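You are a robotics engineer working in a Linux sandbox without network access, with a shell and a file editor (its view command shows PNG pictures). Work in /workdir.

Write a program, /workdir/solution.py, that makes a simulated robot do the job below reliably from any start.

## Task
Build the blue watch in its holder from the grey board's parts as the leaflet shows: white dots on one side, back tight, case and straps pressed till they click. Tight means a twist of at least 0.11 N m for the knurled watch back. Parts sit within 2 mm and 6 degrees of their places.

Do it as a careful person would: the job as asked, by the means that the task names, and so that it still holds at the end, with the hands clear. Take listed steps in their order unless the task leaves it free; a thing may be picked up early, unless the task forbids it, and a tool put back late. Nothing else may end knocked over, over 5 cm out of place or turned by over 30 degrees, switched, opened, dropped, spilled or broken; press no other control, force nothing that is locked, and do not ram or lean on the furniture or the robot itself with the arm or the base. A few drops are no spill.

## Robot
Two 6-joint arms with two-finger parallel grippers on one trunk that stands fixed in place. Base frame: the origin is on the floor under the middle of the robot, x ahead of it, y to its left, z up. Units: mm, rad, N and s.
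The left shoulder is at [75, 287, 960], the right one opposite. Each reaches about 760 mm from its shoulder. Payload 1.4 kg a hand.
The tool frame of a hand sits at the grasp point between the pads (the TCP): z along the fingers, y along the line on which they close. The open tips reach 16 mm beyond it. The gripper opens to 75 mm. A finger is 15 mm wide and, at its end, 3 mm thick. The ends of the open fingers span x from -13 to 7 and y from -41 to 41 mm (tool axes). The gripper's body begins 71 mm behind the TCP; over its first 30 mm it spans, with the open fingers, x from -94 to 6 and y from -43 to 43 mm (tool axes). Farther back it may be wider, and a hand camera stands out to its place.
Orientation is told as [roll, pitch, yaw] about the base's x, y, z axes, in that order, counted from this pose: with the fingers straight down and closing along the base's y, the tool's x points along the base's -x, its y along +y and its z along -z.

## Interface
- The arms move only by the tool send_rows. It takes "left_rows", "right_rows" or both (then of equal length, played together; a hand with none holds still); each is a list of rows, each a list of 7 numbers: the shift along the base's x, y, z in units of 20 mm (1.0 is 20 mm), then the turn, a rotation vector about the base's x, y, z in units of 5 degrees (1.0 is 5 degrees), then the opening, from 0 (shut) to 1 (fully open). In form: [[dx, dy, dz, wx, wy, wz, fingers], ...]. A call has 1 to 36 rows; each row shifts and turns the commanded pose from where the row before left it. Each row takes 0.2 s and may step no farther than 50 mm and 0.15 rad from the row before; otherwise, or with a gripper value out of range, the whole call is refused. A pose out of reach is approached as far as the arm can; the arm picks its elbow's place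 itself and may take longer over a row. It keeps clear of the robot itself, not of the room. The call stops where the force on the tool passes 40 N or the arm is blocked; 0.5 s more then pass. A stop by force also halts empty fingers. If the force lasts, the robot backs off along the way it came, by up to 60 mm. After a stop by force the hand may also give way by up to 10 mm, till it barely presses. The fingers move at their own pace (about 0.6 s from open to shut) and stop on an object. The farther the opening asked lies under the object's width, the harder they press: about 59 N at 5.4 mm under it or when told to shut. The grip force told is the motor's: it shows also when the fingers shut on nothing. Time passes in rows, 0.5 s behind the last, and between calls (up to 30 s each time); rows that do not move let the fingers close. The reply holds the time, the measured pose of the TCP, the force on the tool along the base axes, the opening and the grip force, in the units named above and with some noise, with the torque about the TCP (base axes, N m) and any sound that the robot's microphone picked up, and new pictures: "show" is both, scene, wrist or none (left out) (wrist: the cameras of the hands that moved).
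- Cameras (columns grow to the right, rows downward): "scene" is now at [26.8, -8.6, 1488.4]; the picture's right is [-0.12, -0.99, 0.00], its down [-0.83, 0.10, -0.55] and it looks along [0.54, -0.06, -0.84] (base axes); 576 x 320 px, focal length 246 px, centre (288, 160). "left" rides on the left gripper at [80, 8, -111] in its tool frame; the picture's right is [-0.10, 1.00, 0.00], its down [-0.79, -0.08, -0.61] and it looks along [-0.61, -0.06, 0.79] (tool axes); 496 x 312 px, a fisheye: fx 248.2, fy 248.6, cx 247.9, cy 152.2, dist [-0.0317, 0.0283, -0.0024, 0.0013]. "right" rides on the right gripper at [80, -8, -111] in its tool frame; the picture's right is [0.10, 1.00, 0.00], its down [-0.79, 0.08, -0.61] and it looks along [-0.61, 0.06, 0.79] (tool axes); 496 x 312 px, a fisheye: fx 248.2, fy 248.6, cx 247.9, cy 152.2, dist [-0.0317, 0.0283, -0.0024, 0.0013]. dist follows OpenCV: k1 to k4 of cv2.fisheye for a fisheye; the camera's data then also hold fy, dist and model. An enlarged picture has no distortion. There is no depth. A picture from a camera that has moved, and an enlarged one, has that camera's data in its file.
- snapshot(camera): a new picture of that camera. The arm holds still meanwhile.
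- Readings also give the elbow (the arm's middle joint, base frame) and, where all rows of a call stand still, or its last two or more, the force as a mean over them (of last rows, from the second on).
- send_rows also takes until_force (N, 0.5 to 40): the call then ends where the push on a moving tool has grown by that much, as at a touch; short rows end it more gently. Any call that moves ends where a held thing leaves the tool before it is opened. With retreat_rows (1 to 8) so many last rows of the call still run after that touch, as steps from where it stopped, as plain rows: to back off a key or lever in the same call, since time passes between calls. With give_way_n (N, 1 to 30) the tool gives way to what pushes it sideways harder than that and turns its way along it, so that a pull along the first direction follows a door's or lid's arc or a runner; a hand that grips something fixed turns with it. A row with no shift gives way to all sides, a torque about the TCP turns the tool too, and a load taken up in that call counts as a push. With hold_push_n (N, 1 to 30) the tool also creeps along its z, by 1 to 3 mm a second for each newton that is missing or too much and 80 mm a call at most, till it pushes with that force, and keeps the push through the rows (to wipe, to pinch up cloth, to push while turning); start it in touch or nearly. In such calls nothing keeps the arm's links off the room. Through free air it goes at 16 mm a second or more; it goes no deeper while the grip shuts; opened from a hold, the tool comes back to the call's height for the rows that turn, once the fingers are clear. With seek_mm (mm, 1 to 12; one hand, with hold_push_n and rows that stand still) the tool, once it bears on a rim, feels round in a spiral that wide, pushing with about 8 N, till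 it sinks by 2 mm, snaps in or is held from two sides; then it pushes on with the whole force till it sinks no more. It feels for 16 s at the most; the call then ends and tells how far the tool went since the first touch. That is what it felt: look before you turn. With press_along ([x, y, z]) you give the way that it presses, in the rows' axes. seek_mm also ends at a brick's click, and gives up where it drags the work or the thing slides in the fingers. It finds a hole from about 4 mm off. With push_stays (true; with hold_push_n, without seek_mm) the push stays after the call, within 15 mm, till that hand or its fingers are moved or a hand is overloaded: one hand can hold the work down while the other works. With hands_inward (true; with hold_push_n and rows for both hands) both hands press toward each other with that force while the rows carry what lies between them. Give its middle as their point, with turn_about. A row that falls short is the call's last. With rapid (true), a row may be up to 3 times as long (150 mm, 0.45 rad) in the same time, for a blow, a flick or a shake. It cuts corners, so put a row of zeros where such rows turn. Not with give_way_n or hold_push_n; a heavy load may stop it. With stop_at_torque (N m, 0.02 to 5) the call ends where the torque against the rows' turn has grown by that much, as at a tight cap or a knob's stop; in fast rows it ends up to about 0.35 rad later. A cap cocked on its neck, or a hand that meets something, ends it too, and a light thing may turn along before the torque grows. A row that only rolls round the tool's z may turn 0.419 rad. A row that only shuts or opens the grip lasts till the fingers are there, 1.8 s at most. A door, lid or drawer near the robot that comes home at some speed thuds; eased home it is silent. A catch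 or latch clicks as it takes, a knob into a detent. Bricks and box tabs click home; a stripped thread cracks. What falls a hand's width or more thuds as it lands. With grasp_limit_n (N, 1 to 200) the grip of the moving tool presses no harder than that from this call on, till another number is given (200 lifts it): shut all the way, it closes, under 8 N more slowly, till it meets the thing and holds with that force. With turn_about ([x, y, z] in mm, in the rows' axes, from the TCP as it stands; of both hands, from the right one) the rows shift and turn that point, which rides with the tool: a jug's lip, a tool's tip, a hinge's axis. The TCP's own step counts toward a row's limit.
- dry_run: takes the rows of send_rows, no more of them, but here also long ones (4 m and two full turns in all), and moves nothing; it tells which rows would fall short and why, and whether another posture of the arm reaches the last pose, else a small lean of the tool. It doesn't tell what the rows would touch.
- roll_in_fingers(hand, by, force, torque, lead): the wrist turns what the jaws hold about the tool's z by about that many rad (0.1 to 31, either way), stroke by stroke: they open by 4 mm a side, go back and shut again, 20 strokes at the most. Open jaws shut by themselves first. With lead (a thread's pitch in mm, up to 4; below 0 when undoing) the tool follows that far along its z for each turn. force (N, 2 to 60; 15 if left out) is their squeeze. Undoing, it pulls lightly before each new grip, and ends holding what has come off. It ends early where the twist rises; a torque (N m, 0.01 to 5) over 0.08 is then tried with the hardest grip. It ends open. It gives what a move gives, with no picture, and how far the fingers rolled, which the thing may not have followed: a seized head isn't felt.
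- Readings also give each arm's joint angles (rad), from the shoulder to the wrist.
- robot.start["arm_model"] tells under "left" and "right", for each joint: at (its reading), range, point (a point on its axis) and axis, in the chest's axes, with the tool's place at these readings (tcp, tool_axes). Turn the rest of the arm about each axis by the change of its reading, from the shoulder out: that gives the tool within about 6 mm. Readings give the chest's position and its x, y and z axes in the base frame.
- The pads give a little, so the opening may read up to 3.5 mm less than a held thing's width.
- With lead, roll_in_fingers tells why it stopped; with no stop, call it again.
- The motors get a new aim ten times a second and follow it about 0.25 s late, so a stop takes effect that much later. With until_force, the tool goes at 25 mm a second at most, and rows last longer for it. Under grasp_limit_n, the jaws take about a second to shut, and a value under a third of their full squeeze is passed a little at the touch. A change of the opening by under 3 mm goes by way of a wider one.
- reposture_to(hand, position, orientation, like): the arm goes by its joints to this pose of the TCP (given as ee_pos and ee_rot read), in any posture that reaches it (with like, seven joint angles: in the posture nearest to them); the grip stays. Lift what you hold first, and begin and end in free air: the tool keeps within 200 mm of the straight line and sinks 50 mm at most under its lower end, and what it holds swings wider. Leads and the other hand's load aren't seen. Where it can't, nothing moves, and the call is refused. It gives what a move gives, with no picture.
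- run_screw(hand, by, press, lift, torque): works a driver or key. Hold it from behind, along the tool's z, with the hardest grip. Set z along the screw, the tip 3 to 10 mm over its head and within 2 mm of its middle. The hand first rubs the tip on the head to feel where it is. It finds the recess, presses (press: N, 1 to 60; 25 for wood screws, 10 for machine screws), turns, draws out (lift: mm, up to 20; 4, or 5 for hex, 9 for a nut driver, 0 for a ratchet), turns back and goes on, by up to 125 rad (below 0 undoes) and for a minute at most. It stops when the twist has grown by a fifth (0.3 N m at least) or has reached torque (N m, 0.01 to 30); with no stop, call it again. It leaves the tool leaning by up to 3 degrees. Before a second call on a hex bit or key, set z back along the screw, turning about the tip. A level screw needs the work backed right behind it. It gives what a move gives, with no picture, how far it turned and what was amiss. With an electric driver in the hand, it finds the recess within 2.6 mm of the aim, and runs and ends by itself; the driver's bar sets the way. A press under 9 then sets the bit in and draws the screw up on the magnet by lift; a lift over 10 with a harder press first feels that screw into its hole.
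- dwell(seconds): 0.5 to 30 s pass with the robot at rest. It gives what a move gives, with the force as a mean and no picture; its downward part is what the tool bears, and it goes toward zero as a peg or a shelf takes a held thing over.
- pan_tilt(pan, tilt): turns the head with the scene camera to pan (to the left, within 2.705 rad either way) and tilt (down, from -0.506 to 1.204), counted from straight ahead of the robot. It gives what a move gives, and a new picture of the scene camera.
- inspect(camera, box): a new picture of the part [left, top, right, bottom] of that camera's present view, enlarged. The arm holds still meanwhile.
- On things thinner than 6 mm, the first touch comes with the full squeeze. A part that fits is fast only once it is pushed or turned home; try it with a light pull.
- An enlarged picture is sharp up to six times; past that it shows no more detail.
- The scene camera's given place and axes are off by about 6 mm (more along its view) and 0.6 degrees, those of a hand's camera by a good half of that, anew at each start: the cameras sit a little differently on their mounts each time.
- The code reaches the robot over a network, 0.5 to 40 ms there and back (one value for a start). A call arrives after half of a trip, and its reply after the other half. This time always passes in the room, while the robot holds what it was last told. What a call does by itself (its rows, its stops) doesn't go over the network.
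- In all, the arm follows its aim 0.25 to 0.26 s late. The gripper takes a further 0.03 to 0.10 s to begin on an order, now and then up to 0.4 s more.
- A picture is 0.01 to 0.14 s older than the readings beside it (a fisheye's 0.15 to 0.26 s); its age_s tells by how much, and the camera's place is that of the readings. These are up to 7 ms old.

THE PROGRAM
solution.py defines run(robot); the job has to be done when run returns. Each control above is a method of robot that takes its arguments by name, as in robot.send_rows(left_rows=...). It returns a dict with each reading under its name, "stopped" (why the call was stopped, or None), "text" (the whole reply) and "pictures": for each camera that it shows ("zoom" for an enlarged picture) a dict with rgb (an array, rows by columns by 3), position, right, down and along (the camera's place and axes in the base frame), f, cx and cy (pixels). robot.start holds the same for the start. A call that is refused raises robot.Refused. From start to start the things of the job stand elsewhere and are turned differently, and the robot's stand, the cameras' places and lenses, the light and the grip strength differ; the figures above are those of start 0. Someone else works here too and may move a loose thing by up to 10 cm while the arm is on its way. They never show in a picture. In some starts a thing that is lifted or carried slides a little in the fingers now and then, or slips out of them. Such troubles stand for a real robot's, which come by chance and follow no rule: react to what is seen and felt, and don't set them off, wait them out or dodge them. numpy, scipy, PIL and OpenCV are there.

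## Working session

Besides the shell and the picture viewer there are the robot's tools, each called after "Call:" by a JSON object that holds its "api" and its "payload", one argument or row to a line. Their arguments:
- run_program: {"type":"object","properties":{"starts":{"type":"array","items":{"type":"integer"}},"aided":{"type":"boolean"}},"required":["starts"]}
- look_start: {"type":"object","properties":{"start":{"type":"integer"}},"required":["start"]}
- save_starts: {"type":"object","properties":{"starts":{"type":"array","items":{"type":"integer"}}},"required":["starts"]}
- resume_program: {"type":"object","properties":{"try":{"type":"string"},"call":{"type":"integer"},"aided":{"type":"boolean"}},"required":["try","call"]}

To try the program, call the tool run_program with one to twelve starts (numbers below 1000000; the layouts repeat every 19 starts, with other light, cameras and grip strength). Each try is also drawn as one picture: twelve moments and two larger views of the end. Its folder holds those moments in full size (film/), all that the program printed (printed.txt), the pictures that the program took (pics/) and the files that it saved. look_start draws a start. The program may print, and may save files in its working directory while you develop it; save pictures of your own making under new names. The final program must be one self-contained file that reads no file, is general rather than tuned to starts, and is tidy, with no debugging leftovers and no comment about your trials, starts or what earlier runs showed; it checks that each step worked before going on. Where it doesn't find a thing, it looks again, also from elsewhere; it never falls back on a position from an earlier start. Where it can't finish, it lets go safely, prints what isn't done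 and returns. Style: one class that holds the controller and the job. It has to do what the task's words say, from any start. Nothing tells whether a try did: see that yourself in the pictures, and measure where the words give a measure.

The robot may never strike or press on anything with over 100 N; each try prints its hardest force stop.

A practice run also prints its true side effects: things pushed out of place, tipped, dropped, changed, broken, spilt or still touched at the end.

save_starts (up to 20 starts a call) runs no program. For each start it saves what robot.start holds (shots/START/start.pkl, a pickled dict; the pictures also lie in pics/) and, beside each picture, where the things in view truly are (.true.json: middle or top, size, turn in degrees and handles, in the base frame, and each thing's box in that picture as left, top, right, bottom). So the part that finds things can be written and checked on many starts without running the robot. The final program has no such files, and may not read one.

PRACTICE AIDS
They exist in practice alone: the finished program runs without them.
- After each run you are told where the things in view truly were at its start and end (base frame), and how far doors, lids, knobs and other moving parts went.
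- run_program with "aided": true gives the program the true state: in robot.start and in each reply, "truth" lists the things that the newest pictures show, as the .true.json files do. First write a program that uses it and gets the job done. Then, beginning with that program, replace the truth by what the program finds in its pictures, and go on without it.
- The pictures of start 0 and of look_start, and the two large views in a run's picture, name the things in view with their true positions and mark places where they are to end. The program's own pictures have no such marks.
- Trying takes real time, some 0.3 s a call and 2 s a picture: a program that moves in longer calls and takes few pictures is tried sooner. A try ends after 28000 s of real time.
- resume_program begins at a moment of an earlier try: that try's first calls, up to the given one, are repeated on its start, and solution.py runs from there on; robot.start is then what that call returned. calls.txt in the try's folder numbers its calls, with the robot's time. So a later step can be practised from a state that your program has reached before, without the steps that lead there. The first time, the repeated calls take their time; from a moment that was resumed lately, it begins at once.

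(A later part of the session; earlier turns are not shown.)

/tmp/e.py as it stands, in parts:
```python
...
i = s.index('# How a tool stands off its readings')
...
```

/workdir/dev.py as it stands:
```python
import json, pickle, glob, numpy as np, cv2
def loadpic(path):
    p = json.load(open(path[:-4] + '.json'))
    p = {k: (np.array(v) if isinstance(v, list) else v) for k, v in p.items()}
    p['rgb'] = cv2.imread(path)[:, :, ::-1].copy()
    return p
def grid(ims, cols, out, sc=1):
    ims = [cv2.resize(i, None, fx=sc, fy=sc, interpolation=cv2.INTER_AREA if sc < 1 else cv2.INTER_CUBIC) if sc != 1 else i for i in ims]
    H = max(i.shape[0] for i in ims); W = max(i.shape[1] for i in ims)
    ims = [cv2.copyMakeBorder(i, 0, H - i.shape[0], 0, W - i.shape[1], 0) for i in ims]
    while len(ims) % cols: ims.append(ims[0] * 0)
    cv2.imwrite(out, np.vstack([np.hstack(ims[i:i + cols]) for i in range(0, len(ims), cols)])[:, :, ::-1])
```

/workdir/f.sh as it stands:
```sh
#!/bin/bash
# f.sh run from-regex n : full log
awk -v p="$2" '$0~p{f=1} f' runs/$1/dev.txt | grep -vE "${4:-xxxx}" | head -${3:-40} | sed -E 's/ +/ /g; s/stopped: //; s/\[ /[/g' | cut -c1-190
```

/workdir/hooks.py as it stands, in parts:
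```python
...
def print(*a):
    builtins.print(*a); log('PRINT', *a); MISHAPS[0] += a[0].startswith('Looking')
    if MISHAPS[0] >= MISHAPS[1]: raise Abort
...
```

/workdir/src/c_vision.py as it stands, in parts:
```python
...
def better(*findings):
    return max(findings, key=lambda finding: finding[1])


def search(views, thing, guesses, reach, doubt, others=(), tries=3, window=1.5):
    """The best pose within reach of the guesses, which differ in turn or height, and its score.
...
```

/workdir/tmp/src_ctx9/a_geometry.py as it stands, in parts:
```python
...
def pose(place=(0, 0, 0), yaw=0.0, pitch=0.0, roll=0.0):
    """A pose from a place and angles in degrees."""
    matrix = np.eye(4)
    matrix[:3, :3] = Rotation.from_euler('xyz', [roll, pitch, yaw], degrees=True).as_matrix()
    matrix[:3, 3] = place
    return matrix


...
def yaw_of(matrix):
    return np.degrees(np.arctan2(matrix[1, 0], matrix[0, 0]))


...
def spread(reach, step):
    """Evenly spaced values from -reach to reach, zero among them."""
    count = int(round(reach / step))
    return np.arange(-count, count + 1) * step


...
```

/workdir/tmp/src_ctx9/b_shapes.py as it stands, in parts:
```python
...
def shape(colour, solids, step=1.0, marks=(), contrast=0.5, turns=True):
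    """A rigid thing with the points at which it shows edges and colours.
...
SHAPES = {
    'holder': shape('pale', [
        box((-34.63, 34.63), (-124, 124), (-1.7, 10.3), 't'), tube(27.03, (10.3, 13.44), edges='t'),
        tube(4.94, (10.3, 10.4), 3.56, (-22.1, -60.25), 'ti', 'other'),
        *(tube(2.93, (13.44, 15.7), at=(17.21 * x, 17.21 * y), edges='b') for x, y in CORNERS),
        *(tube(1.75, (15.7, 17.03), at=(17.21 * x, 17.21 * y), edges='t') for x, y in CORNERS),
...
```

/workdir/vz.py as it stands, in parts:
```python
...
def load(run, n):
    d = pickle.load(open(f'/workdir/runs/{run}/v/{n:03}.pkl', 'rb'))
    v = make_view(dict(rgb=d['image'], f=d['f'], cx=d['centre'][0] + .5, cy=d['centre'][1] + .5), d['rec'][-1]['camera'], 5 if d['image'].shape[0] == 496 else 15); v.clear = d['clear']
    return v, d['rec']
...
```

```bash
cd /workdir && cat t35.py; cat devv.py
```

```text
from vz import *
import re, multiprocessing as mp
SEATS={'closed case':pose((0,0,15.15)),'buckle strap':pose((0,-32.07,21.15))}
def outline(view, things, frame, reach=1e9):
    rows=[]
    for thing, where in things:
        e=thing.edges[unhidden(view, thing, where, thing.edges[:, :3], [o for o in things if o[0] is not thing])]
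        m=inv(frame)@where; e=np.c_[apply(m,e[:,:3]), e[:,3:]@m[:3,:3].T]
        rows.append(e if thing is things[0][0] else e[abs(e[:,1])<reach])
    return SimpleNamespace(solids=[],edges=np.vstack(rows),paints=[],size=things[0][0].size)
def close(v,thing,known,reach,oth,variant):
    if variant=='hybrid' and reach<8: variant='both'
    if variant.startswith('multi') or variant=='hybrid':
        shifts=lattice(spread(min(reach,8),.4),spread(min(reach,8),.4),[0]); F=[]
        for z in spread(3,1):
            g=raised(known,z); w=pose(shifts[scan(v,thing,g,shifts,.5,oth).argmax()])@g
            w=fit([v],thing,w,(2,2,1,.5,.5,.5),oth,(.8,.5,.3)); F.append((w,agreement([v],thing,w,oth)))
        return better(*F)
    shifts=lattice(spread(reach,.4),spread(reach,.4),[0])
    w=pose(shifts[scan(v,thing,known,shifts,.5,oth).argmax()])@known
    if variant=='narrow': w=fit([v],thing,w,(2,2,.4,.4,.4,.5),oth,(.6,.4,.3))
    if variant=='tight': w=fit([v],thing,w,(2,2,.1,.15,.15,.5),oth)
    if variant=='both': w=fit([v],thing,w,(2,2,.15,.2,.2,.5),oth,(.6,.4,.3))
    return w,agreement([v],thing,w,oth)
def run(a):
    d,variant=a; out=[]; stage=''; D=np.eye(4); shift=np.zeros(3); line=''; sh=[]
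    L=open(d+'/dev.txt').read().split('\n')
    for i,l in enumerate(L):
        if re.match(r'(drop_in|examine|press|stroke|take|calibrate|survey|nudge)',l):
            stage=l.split(' @')[0]; stage=re.sub(r' [-\d.]+','',stage)
            if stage.startswith(('drop_in','press')) and 'strap' in stage: line+='\n'+d[14:]+' '+stage+': '
        if l.startswith('PRINT'): break
        if l.startswith('  RESULT') and 'strap' in stage: line+=' => '+re.sub(' +',' ',l[9:].split('true')[0])
        k=re.match(r'\s+\[(\d+)\] search holder n=\d r=(5|8|12|15) ',l)
        if not k or not ('strap' in stage or stage=='examine back'): continue
        v,rec=load(d[5:],int(k.group(1))); H=[x for x in rec if x['name']=='holder'][0]; known=H['guesses'][len(H['guesses'])//2]
        if stage.startswith('examine'):
            D=np.eye(4); C=[x for x in rec if x['name'] in('case','closed case') and len(x['guesses'])==1][0]
            sh.append((inv(known)@C['where'])[:3,3]*(1,1,0)); shift=np.mean(sh[-2:],0); continue
        old=known@inv(H['where'])@H['camera']
        v.camera=D@H['camera']
        things=[(SHAPES['holder'],known),(SHAPES['closed case'],known@pose(shift)@SEATS['closed case'])]
        if 'holed' in stage: things.append((SHAPES['buckle strap'],known@pose(shift)@SEATS['buckle strap']))
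        name=stage.split(' ',1)[1]
        oth=[(SHAPES[m],(D if stage.startswith('drop') else np.eye(4))@w) for m,w in H['others'] if m==name]
        w,sc=close(v,outline(v,things,known,48),known,H['reach'],oth,variant)
        new=known@inv(w)@v.camera; D=new@inv(old)
        seat=known@pose(shift+(0,32.07*(1 if 'holed' in stage else -1),21.15))
        jump=(w@inv(known)@seat-seat)[:3,3]
        if stage.startswith('drop'):
            S=[x for x in rec if x['name']==name][-1]; miss=(D@S['where']-seat)[:3,3]
            last=f' [miss {miss[0]:.1f} {miss[1]:.1f} {miss[2]:.1f}]' if any(x.startswith('  release') for x in L[i+1:i+6]) else ''
        else: last=''
        line+=f' {jump[1]:.1f}/{jump[2]:.1f}({sc:.2f})'*(len(line.split('\n')[-1])<110)+last
    return line
if __name__=='__main__':
    for variant in sys.argv[1:]:
        with mp.Pool() as p: print('==',variant,''.join(p.map(run,[(d,variant) for d in sorted(glob.glob('runs/040_start*'))])))
"""dev helpers for the real program's vision"""
import os; os.environ['OMP_NUM_THREADS'] = '1'; os.environ['OPENBLAS_NUM_THREADS'] = '1'
import pickle, json, glob, time, sys
exec(''.join(open(f'/workdir/src/{n}.py').read() for n in ('a_geometry', 'b_shapes', 'c_vision')))
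from dev import grid
np.set_printoptions(suppress=True, linewidth=200, precision=2)
def overlay(view, items, im=None, others=(), col=(0, 255, 0), gamma=.8):
    if im is None: im = np.clip(255 * (view.image / 255.)**gamma, 0, 255).astype('u1')
    for thing, where in items:
        e = thing.edges[unhidden(view, thing, where, thing.edges[:, :3], others)]
        uv = project(view, apply(inv(view.camera) @ where, e[:, :3]))
        for u in uv[in_picture(view, uv)]: cv2.circle(im, tuple(np.round(u * 16).astype(int)), 6, col, -1, cv2.LINE_AA, 4)
    return im
TN = {'holder': 'watch holder', 'board': 'watch kit board', 'leaflet': 'watch leaflet', 'bezel': 'orange bezel', 'case': 'blue watch case', 'display': 'round display board',
      'ring': 'yellow retaining ring', 'back': 'knurled watch back', 'buckle strap': 'buckle strap', 'holed strap': 'holed strap'}
```

```bash
cd /workdir && ./f.sh 040_start10 . 40; python3 - <<'E'
import cv2, numpy as np
ims=[cv2.imread(f'/workdir/runs/040_start10/v/{n:03}.jpg') for n in range(1,8)]
print([i.shape for i in ims if i is not None])
E
```

```text
survey @call 0 t=0.0 real 0
 [1] search holder n=60 r=(200, 400) score 1.68 [422.48 95.68 782.13] rpy[0.1 -0.6 -0.3] moved [-97.52 95.68 0.43] 5.7s
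 [2] search holder n=1 r=6 score 2.00 [422.32 97.36 782.29] rpy[-0. -0.5 -0.3] moved [-0.16 1.68 0.16] 0.2s
 [2] search holder n=1 r=6 score 1.64 [422.33 97.55 782.27] rpy[-0. 0.5 179.7] moved [-0.14 1.87 0.15] 0.1s
 [1] search board n=60 r=(200, 400) score 1.70 [469.86 -251.84 780.35] rpy[-0.2 -1. 0.8] moved [-50.14 -251.84 0.35] 2.3s
 [3] search board n=1 r=6 score 1.49 [468.75 -251.69 780.33] rpy[0. -0. 0.9] moved [-1.11 0.15 -0.01] 0.1s
 [3] search board n=1 r=6 score 1.25 [474.19 -251.65 780.35] rpy[0.1 0.1 -178.9] moved [4.33 0.19 0. ] 0.1s
 [1] search leaflet n=13 r=(100, 200) score 1.59 [503.91 225.19 784.21] rpy[1.4 -55.1 -5.3] moved [-8.4 37.83 1.92] 0.9s
calibrate left @call 6 t=13.7 real 21
 fingers [1.19 2.4 -4.2 ] 0.94
 [4] search holder n=25 r=40 score 2.17 [415.78 108.2 780.96] rpy[1.4 -2. -2.4] moved [-6.54 10.84 -1.33] 5.5s
 errors [16.36 -5.08 1.26 0.78 -1.39 2.63] mount [81.09 10.56 -113.38]
calibrate right @call 12 t=37.4 real 38
 fingers [6.1 0.37 -10.25] 0.86
 [5] search board n=25 r=40 score 1.70 [434.78 -234.21 775.72] rpy[-2.7 -0.1 -3.4] moved [-33.97 17.48 -4.61] 2.2s
 errors [36.18 -33.54 2.93 -0.22 4.03 3.06] mount [84.29 -6.6 -117.81]
 [6] search bezel n=1 r=8 score 1.84 [527.23 -166.91 794.34] rpy[-0. -0. 0.9] moved [4.27 -1.05 0.01] 0.7s
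 [6] search display n=1 r=8 score 1.81 [529.43 -341.51 794.33] rpy[-0. 0. 3.4] moved [3.9 -5.67 0. ] 0.5s
 [6] search ring n=1 r=8 score 1.73 [458.31 -167.9 794.33] rpy[0. 0. 0.9] moved [2.35 -1.03 -0. ] 0.5s
 [6] search back n=1 r=8 score 1.86 [458.85 -244.33 794.34] rpy[-0. -0. 0.9] moved [1.75 -2.47 0. ] 0.5s
 [6] search buckle strap n=1 r=8 score 1.79 [459.94 -296.38 794.35] rpy[-0. -0. 1.] moved [2.59 -4.52 0.02] 0.5s
 [6] search holed strap n=1 r=8 score 2.10 [407.11 -236.71 794.37] rpy[-0.1 -0. 1. ] moved [0.66 -4.08 0.04] 0.5s
spot case @call 20 t=52.9 real 59
 [7] search case n=36 r=(155, 290) score 1.56 [365.51 -239.24 783.36] rpy[-0. -0. 29.4] moved [-93.24 12.45 0.03] 6.3s
mount bezel @call 21 t=52.9 real 66
 plan left inf
 plan right 0.1
take right bezel @call 21 t=52.9 real 76
 plan right 0.1
 [8] search bezel n=7 r=25 score 1.95 [540.89 -175.57 787.53] rpy[2.7 6.2 1.1] moved [13.66 -8.67 -6.81] 5.3s
 plan right 0.2
 [9] search bezel n=3 r=8 score 1.94 [544.93 -178.94 788.27] rpy[2.7 6.4 1.1] moved [4.04 -3.37 0.74] 1.3s
 settle True in 1: miss [0.11 -0.47 -1.64 0.95 0.36 0.01] F 0.4
 settle True in 2: miss [0.16 -0.15 -0.11 0.99 0.81 -0. ] F 0.1
 held [-0.61 0. 16.94] rpy[173.7 0.1 90. ] w 40.9 56.1 tool [545.88 -178.57 859.47] rpy[4. 0.8 121.1] true (40, [511.0, -149.0, 851.0], -89.0, 1)
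put_down @call 40 t=87.7 real 121
 [10] search bezel n=1 r=2.5 score 1.92 [375.58 -79.87 808.34] rpy[-0.8 -0.7 45.1] moved [-0.79 1.08 0.76] 0.2s
 release [378.13 -77.02 786.42] rpy[-0.9 -0.6 45. ] F -0.8
 moved in release [-0.5 -0. -0.1 -0.1 0.1 0.1]
 [11] search bezel n=1 r=15 score 1.26 [362.75 -61.44 780.02] rpy[-0. -0. 45.] moved [-15.38 15.59 0.02] 0.2s
[(320, 576, 3), (320, 576, 3), (320, 576, 3), (496, 496, 3), (496, 496, 3), (320, 576, 3), (320, 576, 3)]
```

```bash
cd /workdir && python3 - <<'E'
import cv2, numpy as np
a=cv2.imread('/workdir/runs/040_start10/v/003.jpg'); b=cv2.imread('/workdir/runs/040_start10/v/005.jpg')
a=cv2.resize(a,None,fx=496*1.5/320/1.0*0.8,fy=496*1.5/320*0.8); b=cv2.resize(b,None,fx=1.2,fy=1.2)
h=min(a.shape[0],b.shape[0])
cv2.imwrite('/tmp/m.png',np.hstack([a[:h,150:-150],b[:h]]))
E
for d in runs/040_start*; do echo $d $(grep -m1 -A3 '^calibrate right' $d/dev.txt | sed -E 's/ +/ /g' | grep -E 'fingers|errors|search' | cut -c1-110 | tr '\n' '|'); done
```

```text
runs/040_start10 fingers [ 6.1 0.37 -10.25] 0.86| [5] search board n=25 r=40 score 1.70 [ 434.78 -234.21 775.72] rpy[-2.7 -0.1 -3.4] moved [-33.97 17.48 -4.61]| errors [ 36.18 -33.54 2.93 -0.22 4.03 3.06] mount [ 84.29 -6.6 -117.81]|
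runs/040_start11 fingers [ 2.57 0.43 -3.68] 0.84| [5] search board n=25 r=40 score 2.11 [ 505.56 -128.16 777.89] rpy[ 0.6 -0.1 3.1] moved [-10.28 -7.13 -2.16] | errors [10.87 11.02 2.51 0.3 -0.78 -0.56] mount [ 82.28 -7.99 -114.43]|
runs/040_start12 fingers [-2.16 -1.88 3.12] 0.83| [5] search board n=25 r=40 score 2.14 [ 518.9 -266.79 790.53] rpy[ 1.3 -5.2 -1.2] moved [17.98 -3.63 11.11] 2| errors [14.45 7.21 -3.01 5.31 0.11 3.26] mount [ 78.15 -8.65 -107.49]|
runs/040_start13 fingers [ 2.06 -2.26 -0.13] 0.86| [5] search board n=25 r=40 score 2.10 [ 499.86 -153.25 786.6 ] rpy[-0.9 -5.1 -2.4] moved [ 5.92 14.26 6.67] 4| errors [ 23.43 -16.89 -1.09 4.44 1.84 -2.69] mount [ 82.65 -11.06 -110.53]|
runs/040_start15 fingers [0.21 0.31 1.05] 0.88| [5] search board n=25 r=40 score 2.12 [ 465.65 -220.8 784.34] rpy[ 0.1 -2.8 4.2] moved [17.22 -6.36 4.77] 3.2| errors [ 0.22 7.18 -0.27 2.78 0.69 1.23] mount [ 81.17 -7.98 -109.54]|
runs/040_start16 fingers [3.69 0.48 0.12] 0.84| [14] search board n=25 r=40 score 1.77 [ 471.77 -415. 783.33] rpy[ 0.3 -2.6 -3.5] moved [4.39 4.95 2.79] 2.2s| errors [11.89 -4.71 0.73 2.49 -1.01 -0.32] mount [ 83.7 -8.12 -110.54]|
runs/040_start17 fingers [ 0.3 -0.94 1.69] 0.9| [5] search board n=25 r=40 score 1.83 [451.04 -76.38 777.86] rpy[-0. -0.3 -2.3] moved [-0.29 -0.93 -2.52] 2.3| errors [ 2.87 -0.64 2.83 0.23 0.73 1.48] mount [ 79.56 -9.14 -108.64]|
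runs/040_start18 fingers [ 2.63 -0.37 -2.91] 0.78| [5] search board n=25 r=40 score 2.02 [464.55 -94.67 773.86] rpy[-0.1 2.5 -4.8] moved [-4.13 -3.17 -5.54] 2.3| errors [-10.91 2.54 2.04 -2.14 -1.09 0.58] mount [ 82.45 -7.08 -113.82]|
runs/040_start3 fingers [ 5.7 2.29 -7.07] 0.84| [5] search board n=25 r=40 score 2.05 [ 505.81 -175.14 784.66] rpy[ 1.5 -2.4 -5. ] moved [5.72 9.05 4.1 ] 8.5| errors [10.45 -2.22 0.09 2.76 -0.4 0.99] mount [ 86.01 -6.99 -117.17]|
runs/040_start6 fingers [-1.75 0.79 4.13] 0.81| [5] search board n=25 r=40 score 2.00 [ 474.02 -216.81 777.49] rpy[1.2 0.4 1.6] moved [ 2.71 8.55 -3.08] 5.3s| errors [-5.14 -1.38 2.94 -0.15 -1.53 -0.72] mount [ 77.59 -7.68 -106.19]|
runs/040_start7 fingers [ 0.93 3.49 -0.91] 0.84| [5] search board n=25 r=40 score 2.11 [ 501.81 -177.04 780.79] rpy[-0.1 -1.1 -0. ] moved [7.33 5.49 1.49] 2.6| errors [-1.28 -4.56 0.1 0.98 0. -1.15] mount [ 82.54 -4.44 -111.51]|
runs/040_start9 fingers [ 0.19 -1.49 -5.95] 0.85| [5] search board n=25 r=40 score 1.94 [ 514.08 -217.39 775.73] rpy[0.6 1.6 0.5] moved [ 5.48 -1.66 -3.77] 1.9| errors [-14.56 -1.17 1.21 -1.43 0.78 4.35] mount [ 81.36 -9.62 -116.48]|
```

View /tmp/m.png

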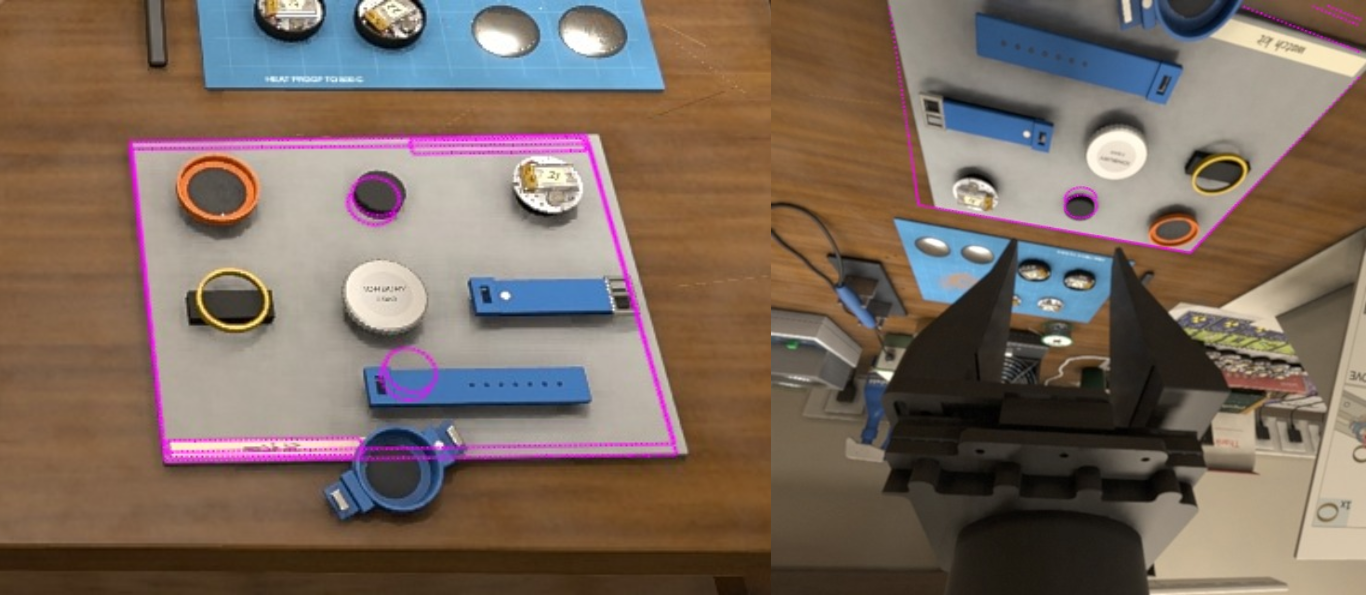

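```bash
cd /workdir && cat > t38.py <<'E'
from vz import *
import re, multiprocessing as mp
def close(v,thing,rough):
    eye=v.camera[:3,3]; ray=(rough[:3,3]-eye)/(rough[2,3]-eye[2])
    F=[]
    for flip in (0,180):
        g=[pose(ray*z)@rough@pose(yaw=flip+yaw) for z in spread(18,9) for yaw in spread(9,1.5)]
        F.append(search([v],thing,g,15,(10,10,20,1,1,10),tries=2))
    return better(*F)
def run(d):
    out=d[5:]
    L=open(d+'/dev.txt').read().split('\n'); done=set()
    for l in L:
        k=re.match(r'\s+\[(\d+)\] search (holder|board) n=1 r=6 ',l)
        if not k or k.group(1) in done: continue
        done.add(k.group(1))
        v,rec=load(d[5:],int(k.group(1))); name=k.group(2); t=time.time()
        old=max(rec,key=lambda r:r['score'])
        w,s=close(v,SHAPES[name],rec[0]['guesses'][0])
        out+=f"\n  [{k.group(1)}] {name} old {old['score']:.2f} yaw {yaw_of(old['where']):.1f} new {s:.2f} {w[:3,3].round(1)} {Rotation.from_matrix(w[:3,:3]).as_euler('xyz',degrees=True).round(1)} {time.time()-t:.1f}s"
    tr=re.findall(r"'holder': \(\d+, (\[[^\]]*\]), ([-\d.]+)",open(d+'/dev.txt').read())
    return out+(' true '+str(tr[0]) if tr else '')
with mp.Pool() as p: print('\n'.join(p.map(run,sorted(glob.glob('runs/040_start*')))))
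E
python3 t38.py
```

```text
040_start10
  [2] holder old 2.00 yaw -0.3 new 2.16 [414.2  96.1 795.8] [-0.2  0.1 -0.4] 8.9s
  [3] board old 1.49 yaw 0.9 new 1.84 [ 461.4 -249.1  795.9] [-0.4 -0.6  0.8] 4.4s
  [80] holder old 2.00 yaw -0.3 new 2.16 [414.2  96.  795.8] [-0.3  0.1 -0.4] 8.8s
  [81] board old 1.58 yaw 0.9 new 1.98 [ 461.4 -249.1  795.9] [-0.4 -0.7  0.9] 4.3s
  [103] holder old 1.86 yaw -0.3 new 2.02 [414.2  96.  795.8] [-0.3  0.1 -0.4] 7.5s
  [104] board old 1.58 yaw 0.9 new 1.97 [ 461.4 -249.1  795.9] [-0.4 -0.7  0.9] 3.2s true ('[410.0, 110.0, 793.0]', '-90.0')
040_start11
  [2] holder old 2.09 yaw -0.5 new 2.17 [469.1 170.  788.9] [1.  0.1 0.2] 6.1s
  [3] board old 1.92 yaw 2.3 new 1.93 [ 515.4 -121.1  780.7] [ 0.9 -0.2  2.6] 2.9s true ('[460.0, 160.0, 793.0]', '-90.0')
040_start12
  [2] holder old 2.14 yaw -0.4 new 2.13 [457.   13.6 780. ] [ 0.7  0.9 -0. ] 9.0s
  [3] board old 1.89 yaw 2.0 new 2.03 [ 505.2 -266.9  773.5] [0.6 0.3 1.9] 4.3s true ('[460.0, 10.0, 793.0]', '-90.0')
040_start13
  [2] holder old 2.15 yaw -0.0 new 2.15 [463.3 152.1 783.2] [-0.2  0.2 -0.2] 8.0s
  [3] board old 1.86 yaw -4.4 new 1.87 [ 494.5 -167.7  779.1] [-0.1 -0.1 -4.4] 4.4s true ('[460.0, 160.0, 793.0]', '-90.0')
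040_start15
  [2] holder old 2.15 yaw -0.7 new 2.15 [401.4  70.3 785.2] [ 1.1  0.9 -0.2] 7.9s
  [3] board old 1.95 yaw 5.6 new 1.99 [ 450.  -214.4  777.5] [0.9 0.6 5.5] 2.8s
  [35] holder old 2.01 yaw -0.7 new 2.03 [401.4  70.3 785.3] [ 1.   0.9 -0.2] 6.0s
  [36] board old 1.97 yaw 5.6 new 2.01 [ 450.  -214.4  777.5] [0.9 0.6 5.5] 2.8s
  [57] holder old 2.05 yaw -0.7 new 2.07 [401.4  70.3 785.3] [ 1.   0.9 -0.2] 6.0s
  [58] board old 1.97 yaw 5.6 new 2.01 [ 450.  -214.4  777.5] [0.9 0.6 5.5] 2.9s true ('[410.0, 60.0, 793.0]', '-90.0')
040_start16
  [2] holder old 1.89 yaw -0.1 new 1.96 [410.3   5.1 788.9] [0.4 0.5 0.2] 5.9s
  [3] board old 1.31 yaw 3.2 new 1.34 [600.8 178.2 789.3] [1.3 0.4 4.2] 3.3s
  [5] holder old 1.90 yaw -0.1 new 1.97 [409.8   5.2 788.8] [0.6 0.3 0.3] 6.5s
  [6] board old 1.32 yaw 3.8 new 1.33 [605.7 178.9 780.9] [1.1 0.7 4.1] 3.4s
  [8] holder old 1.95 yaw -0.2 new 1.98 [412.1   5.8 787.5] [0.5 0.6 0.2] 5.5s
  [9] board old 1.29 yaw 2.9 new 1.31 [603.5 175.7 786.8] [-0.7  0.5  2.5] 3.0s
  [11] holder old 1.90 yaw -0.1 new 1.98 [408.1   5.3 789.7] [0.5 0.3 0.3] 5.6s
  [12] board old 1.70 yaw -4.1 new 1.70 [ 464.3 -417.4  785.4] [ 0.3 -0.1 -3.9] 3.1s
  [112] holder old 1.29 yaw 8.0 new 1.67 [410.    4.9 789.2] [0.8 0.2 0.3] 5.4s
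  [113] board old 1.94 yaw -4.1 new 1.94 [ 466.7 -417.9  783.3] [ 0.3  0.  -4. ] 3.2s
  [115] holder old 1.27 yaw 8.0 new 1.66 [409.7   5.1 789. ] [0.7 0.3 0.3] 6.0s
  [116] board old 1.41 yaw 2.5 new 1.94 [ 466.4 -417.6  783.3] [ 0.3  0.  -3.9] 3.7s
  [118] holder old 1.66 yaw -0.2 new 1.70 [412.1   5.8 787.5] [0.5 0.6 0.2] 5.8s
  [119] board old 1.29 yaw 2.9 new 1.31 [602.9 175.7 787.5] [-0.7  0.6  2.5] 3.0s
  [121] holder old 1.31 yaw 7.3 new 1.69 [408.1   5.1 789.6] [0.6 0.3 0.3] 7.3s
  [122] board old 1.94 yaw -4.2 new 1.94 [ 464.4 -417.5  785.3] [ 0.3 -0.1 -4. ] 2.9s
  [124] holder old 1.29 yaw 7.9 new 1.66 [409.9   4.9 789.1] [0.8 0.3 0.3] 5.8s
  [125] board old 1.94 yaw -4.1 new 1.94 [ 466.6 -417.8  783.3] [ 0.3  0.  -4. ] 3.4s
  [127] holder old 1.29 yaw 7.8 new 1.67 [409.7   5.2 788.8] [0.4 0.7 0.1] 5.1s
  [128] board old 1.94 yaw -4.0 new 1.94 [ 466.4 -417.6  783.1] [ 0.3  0.  -3.9] 2.8s
  [130] holder old 1.65 yaw -0.2 new 1.70 [411.9   5.8 787.5] [0.5 0.6 0.2] 5.1s
  [131] board old 1.30 yaw 2.9 new 1.30 [603.3 175.6 786.9] [-0.8  0.5  2.5] 3.0s
  [133] holder old 1.32 yaw 7.4 new 1.71 [408.    5.2 789.7] [0.6 0.3 0.3] 5.9s
  [134] board old 1.93 yaw -4.2 new 1.93 [ 464.4 -417.4  785.4] [ 0.3 -0.1 -3.9] 2.8s true ('[410.0, 10.0, 793.0]', '-90.0')
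040_start17
  [2] holder old 2.02 yaw -0.1 new 2.20 [401.9 212.1 800.9] [0.3 1.  0.2] 7.7s
  [3] board old 1.60 yaw -0.6 new 1.90 [443.4 -76.6 795.5] [ 0.2  0.4 -0.5] 3.0s true ('[410.0, 210.0, 793.0]', '-90.0')
040_start18
  [2] holder old 2.09 yaw 0.5 new 2.21 [413.6 211.5 773.6] [0.2 0.7 0.7] 5.9s
  [3] board old 1.59 yaw -4.7 new 1.91 [476.8 -91.2 769.5] [-0.   0.2 -4.7] 3.1s true ('[410.0, 210.0, 793.0]', '-90.0')
040_start3
  [2] holder old 2.15 yaw 0.5 new 2.21 [449.9 158.8 790.7] [0.1 0.7 0.6] 6.9s
  [3] board old 1.86 yaw -4.1 new 1.92 [ 496.4 -183.6  786. ] [-0.   0.3 -4.1] 2.8s
  [131] holder old 1.75 yaw 0.5 new 1.87 [450.5 159.1 789.8] [0.3 0.6 0.7] 5.4s
  [132] board old 1.95 yaw -4.2 new 2.00 [ 496.3 -183.6  786. ] [-0.   0.3 -4.1] 3.8s true ('[460.0, 160.0, 793.0]', '-90.0')
040_start6
  [2] holder old 2.01 yaw 0.0 new 2.14 [400.9  58.3 793.4] [0.2 1.3 0.1] 6.2s
  [3] board old 1.82 yaw 0.4 new 1.93 [ 465.9 -224.   789.2] [0.1 0.6 0.4] 2.9s true ('[410.0, 60.0, 793.0]', '-90.0')
040_start7
  [2] holder old 2.08 yaw -0.3 new 2.09 [458.  107.1 779.2] [ 0.2  0.8 -0.1] 6.6s
  [3] board old 1.90 yaw -1.1 new 1.90 [ 497.6 -183.3  775.2] [ 0.2  0.6 -1.5] 2.8s
  [117] holder old 1.82 yaw -0.4 new 1.84 [457.9 107.1 779.2] [ 0.1  0.8 -0.2] 5.5s
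  [118] board old 1.97 yaw -1.1 new 1.99 [ 497.4 -183.3  775.1] [ 0.2  0.6 -1.6] 2.8s true ('[460.0, 110.0, 793.0]', '-90.0')
040_start9
  [2] holder old 2.19 yaw -0.1 new 2.20 [452.3 109.  780.9] [ 0.   0.7 -0. ] 5.6s
  [3] board old 1.81 yaw 4.8 new 1.83 [ 511.6 -216.6  776.1] [-0.   0.5  4.5] 3.0s
  [118] holder old 1.66 yaw 0.0 new 1.64 [453.4 109.2 779.5] [0.6 0.6 0.3] 5.4s
  [119] board old 1.95 yaw 4.9 new 1.98 [ 511.6 -216.6  776.1] [0.  0.5 4.5] 2.9s
  [145] holder old 2.19 yaw -0.1 new 2.19 [453.1 109.1 780.3] [0.2 0.7 0. ] 5.7s
  [146] board old 1.96 yaw 4.9 new 1.98 [ 511.6 -216.6  776.2] [0.  0.5 4.5] 3.0s true ('[460.0, 110.0, 793.0]', '-90.0')
```

```bash
cd /workdir && cat > t39.py <<'E'
from vz import *
import re, multiprocessing as mp
def rpy(w): return Rotation.from_matrix(w[:3,:3]).as_euler('xyz',degrees=True).round(1)
def run(d):
    out=d[5:]
    L=open(d+'/dev.txt').read().split('\n'); n=0
    for l in L:
        k=re.match(r'\s+\[(\d+)\] search (holder|board) n=25 r=40 ',l)
        if not k: continue
        n+=1
        if n>2: break
        v,rec=load(d[5:],int(k.group(1))); name=k.group(2); r=rec[0]; thing=SHAPES[name]; known=r['guesses'][12]
        t=time.time()
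        w=r['where']
        # second pass: about the first result, with leans
        g=[w@pose((0,0,z),yaw,p,q) for z in (0,) for yaw in spread(2,2) for p in spread(6,3) for q in spread(6,3)]
        w2,s2=search([v],thing,g,12,(20,20,20,6,6,6),(),4)
        t1=time.time()-t; t=time.time()
        g=[known@pose((0,0,z),yaw,p,q) for z in spread(10,10) for yaw in spread(5,2.5) for p in spread(4,4) for q in spread(4,4)]
        w3,s3=search([v],thing,g,40,(40,40,40,6,6,6),(),4)
        out+=f"\n  {name} old {r['score']:.2f} {w[:3,3].round(1)} {rpy(w)} | 2nd {s2:.2f} {(w2-w)[:3,3].round(1)} {rpy(w2)} {t1:.0f}s | wide {s3:.2f} {(w3-w)[:3,3].round(1)} {rpy(w3)} {time.time()-t:.0f}s"
    return out
with mp.Pool() as p: print('\n'.join(p.map(run,sorted(glob.glob('runs/040_start*')))))
E
python3 t39.py | sed -E 's/ +/ /g'
```

```text
040_start10
 holder old 2.17 [415.8 108.2 781. ] [ 1.4 -2. -2.4] | 2nd 2.17 [ 0. 0. -0.] [ 1.4 -2. -2.4] 4s | wide 2.17 [ 0. -0. -0.] [ 1.4 -2. -2.4] 6s
 board old 1.70 [ 434.8 -234.2 775.7] [-2.7 -0.1 -3.4] | 2nd 1.95 [16. -0.6 -7.2] [0.6 4.5 0.4] 2s | wide 1.95 [16. -0.6 -7.2] [0.6 4.5 0.4] 3s
040_start11
 holder old 2.16 [464.4 162. 780.9] [ 1.6 -1.7 0.4] | 2nd 2.16 [ 0. -0. -0.] [ 1.6 -1.7 0.4] 4s | wide 2.16 [ 0. -0. -0.] [ 1.6 -1.7 0.4] 6s
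 board old 2.11 [ 505.6 -128.2 777.9] [ 0.6 -0.1 3.1] | 2nd 2.11 [-0. -0. -0.] [ 0.6 -0.1 3.1] 2s | wide 2.11 [ 0. -0. 0.] [ 0.6 -0.1 3.1] 4s
040_start12
 holder old 2.18 [451.6 12.7 777.7] [-0.9 4.4 4.8] | 2nd 2.18 [-0. -0. 0.] [-0.9 4.4 4.8] 4s | wide 2.18 [-0. 0. 0.] [-0.9 4.4 4.8] 6s
 board old 2.14 [ 518.9 -266.8 790.5] [ 1.3 -5.2 -1.2] | 2nd 2.14 [0. 0. 0.] [ 1.3 -5.2 -1.2] 2s | wide 2.14 [ 0. -0. -0.] [ 1.3 -5.2 -1.2] 3s
040_start13
 holder old 2.15 [466. 163. 782.1] [ 2.2 -1.8 2.1] | 2nd 2.15 [-0. 0. 0.] [ 2.2 -1.8 2.1] 3s | wide 2.15 [ 0. -0. -0.] [ 2.2 -1.8 2.1] 6s
 board old 2.10 [ 499.9 -153.3 786.6] [-0.9 -5.1 -2.4] | 2nd 2.10 [-0. 0. 0.] [-0.9 -5.1 -2.4] 2s | wide 2.10 [-0. 0. -0.] [-0.9 -5.1 -2.4] 3s
040_start15
 holder old 1.86 [412.9 47.2 787.3] [-2.4 -1.3 1.2] | 2nd 1.86 [ 0. 0. -0.] [-2.4 -1.3 1.2] 3s | wide 1.86 [ 0. -0. -0.] [-2.4 -1.3 1.2] 7s
 board old 2.12 [ 465.6 -220.8 784.3] [ 0.1 -2.8 4.2] | 2nd 2.12 [0. 0. 0.] [ 0.1 -2.8 4.2] 2s | wide 2.12 [ 0. -0. -0.] [ 0.1 -2.8 4.2] 4s
040_start16
 holder old 2.17 [402.1 17.5 775. ] [-0.2 4.5 1.2] | 2nd 2.17 [ 0. -0. 0.] [-0.2 4.5 1.2] 4s | wide 2.17 [-0. 0. 0.] [-0.2 4.5 1.2] 7s
 board old 1.77 [ 471.8 -415. 783.3] [ 0.3 -2.6 -3.5] | 2nd 1.77 [ 0. -0. -0.] [ 0.3 -2.6 -3.5] 2s | wide 1.77 [ 0. -0. -0.] [ 0.3 -2.6 -3.5] 5s
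040_start17
 holder old 2.15 [408. 204.4 780.4] [-2. 1.6 -0.4] | 2nd 2.15 [ 0. -0. -0.] [-2. 1.6 -0.4] 4s | wide 2.15 [-0. 0. 0.] [-2. 1.6 -0.4] 7s
 board old 1.83 [451. -76.4 777.9] [-0. -0.3 -2.3] | 2nd 1.83 [0. 0. 0.] [-0. -0.3 -2.3] 2s | wide 1.83 [-0. 0. -0.] [-0. -0.3 -2.3] 4s
040_start18
 holder old 2.13 [415.9 206.3 782.9] [ 0.5 -2.2 -3.7] | 2nd 2.13 [-0. 0. 0.] [ 0.5 -2.2 -3.7] 4s | wide 2.13 [ 0.2 -0.5 -0.5] [ 0.4 -2.4 -3.8] 7s
 board old 2.02 [464.6 -94.7 773.9] [-0.1 2.5 -4.8] | 2nd 2.02 [-0. -0. -0.] [-0.1 2.5 -4.8] 2s | wide 2.02 [ 0. -0. -0.] [-0.1 2.5 -4.8] 4s
040_start3
 holder old 2.15 [468.9 157.1 784.4] [ 2. -3.8 -3.6] | 2nd 2.15 [ 0. -0. -0.] [ 2. -3.8 -3.6] 4s | wide 2.15 [ 0. -0. -0.] [ 2. -3.8 -3.6] 7s
 board old 2.05 [ 505.8 -175.1 784.7] [ 1.5 -2.4 -5. ] | 2nd 2.05 [0. 0. 0.] [ 1.5 -2.4 -5. ] 2s | wide 2.05 [-0. 0. 0.] [ 1.5 -2.4 -5. ] 4s
040_start6
 holder old 1.96 [414.9 46.1 787.6] [-2.2 -3. -1.3] | 2nd 1.96 [-0. 0. 0.] [-2.2 -3. -1.3] 4s | wide 1.96 [ 0. -0. -0.] [-2.2 -3. -1.3] 6s
 board old 2.00 [ 474. -216.8 777.5] [1.2 0.4 1.6] | 2nd 2.00 [-0. -0. -0.] [1.2 0.4 1.6] 2s | wide 2.00 [ 0. -0. -0.] [1.2 0.4 1.6] 3s
040_start7
 holder old 1.96 [465.2 102.9 782.8] [-0.8 -1.5 -1. ] | 2nd 1.96 [ 0. 0. -0.] [-0.8 -1.5 -1. ] 4s | wide 1.96 [ 0. -0. -0.] [-0.8 -1.5 -1. ] 7s
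 board old 2.11 [ 501.8 -177. 780.8] [-0.1 -1.1 -0. ] | 2nd 2.11 [ 0. -0. -0.] [-0.1 -1.1 -0. ] 2s | wide 2.11 [0. 0. 0.] [-0.1 -1.1 -0. ] 3s
040_start9
 holder old 2.14 [457. 107.2 780. ] [-1.3 1.5 0.5] | 2nd 2.14 [-0. 0. 0.] [-1.3 1.5 0.5] 3s | wide 2.14 [-0. -0. 0.] [-1.3 1.5 0.5] 6s
 board old 1.94 [ 514.1 -217.4 775.7] [0.6 1.6 0.5] | 2nd 1.94 [ 0. -0. -0.] [0.6 1.6 0.5] 2s | wide 1.94 [ 0. -0. -0.] [0.6 1.6 0.5] 3s
```

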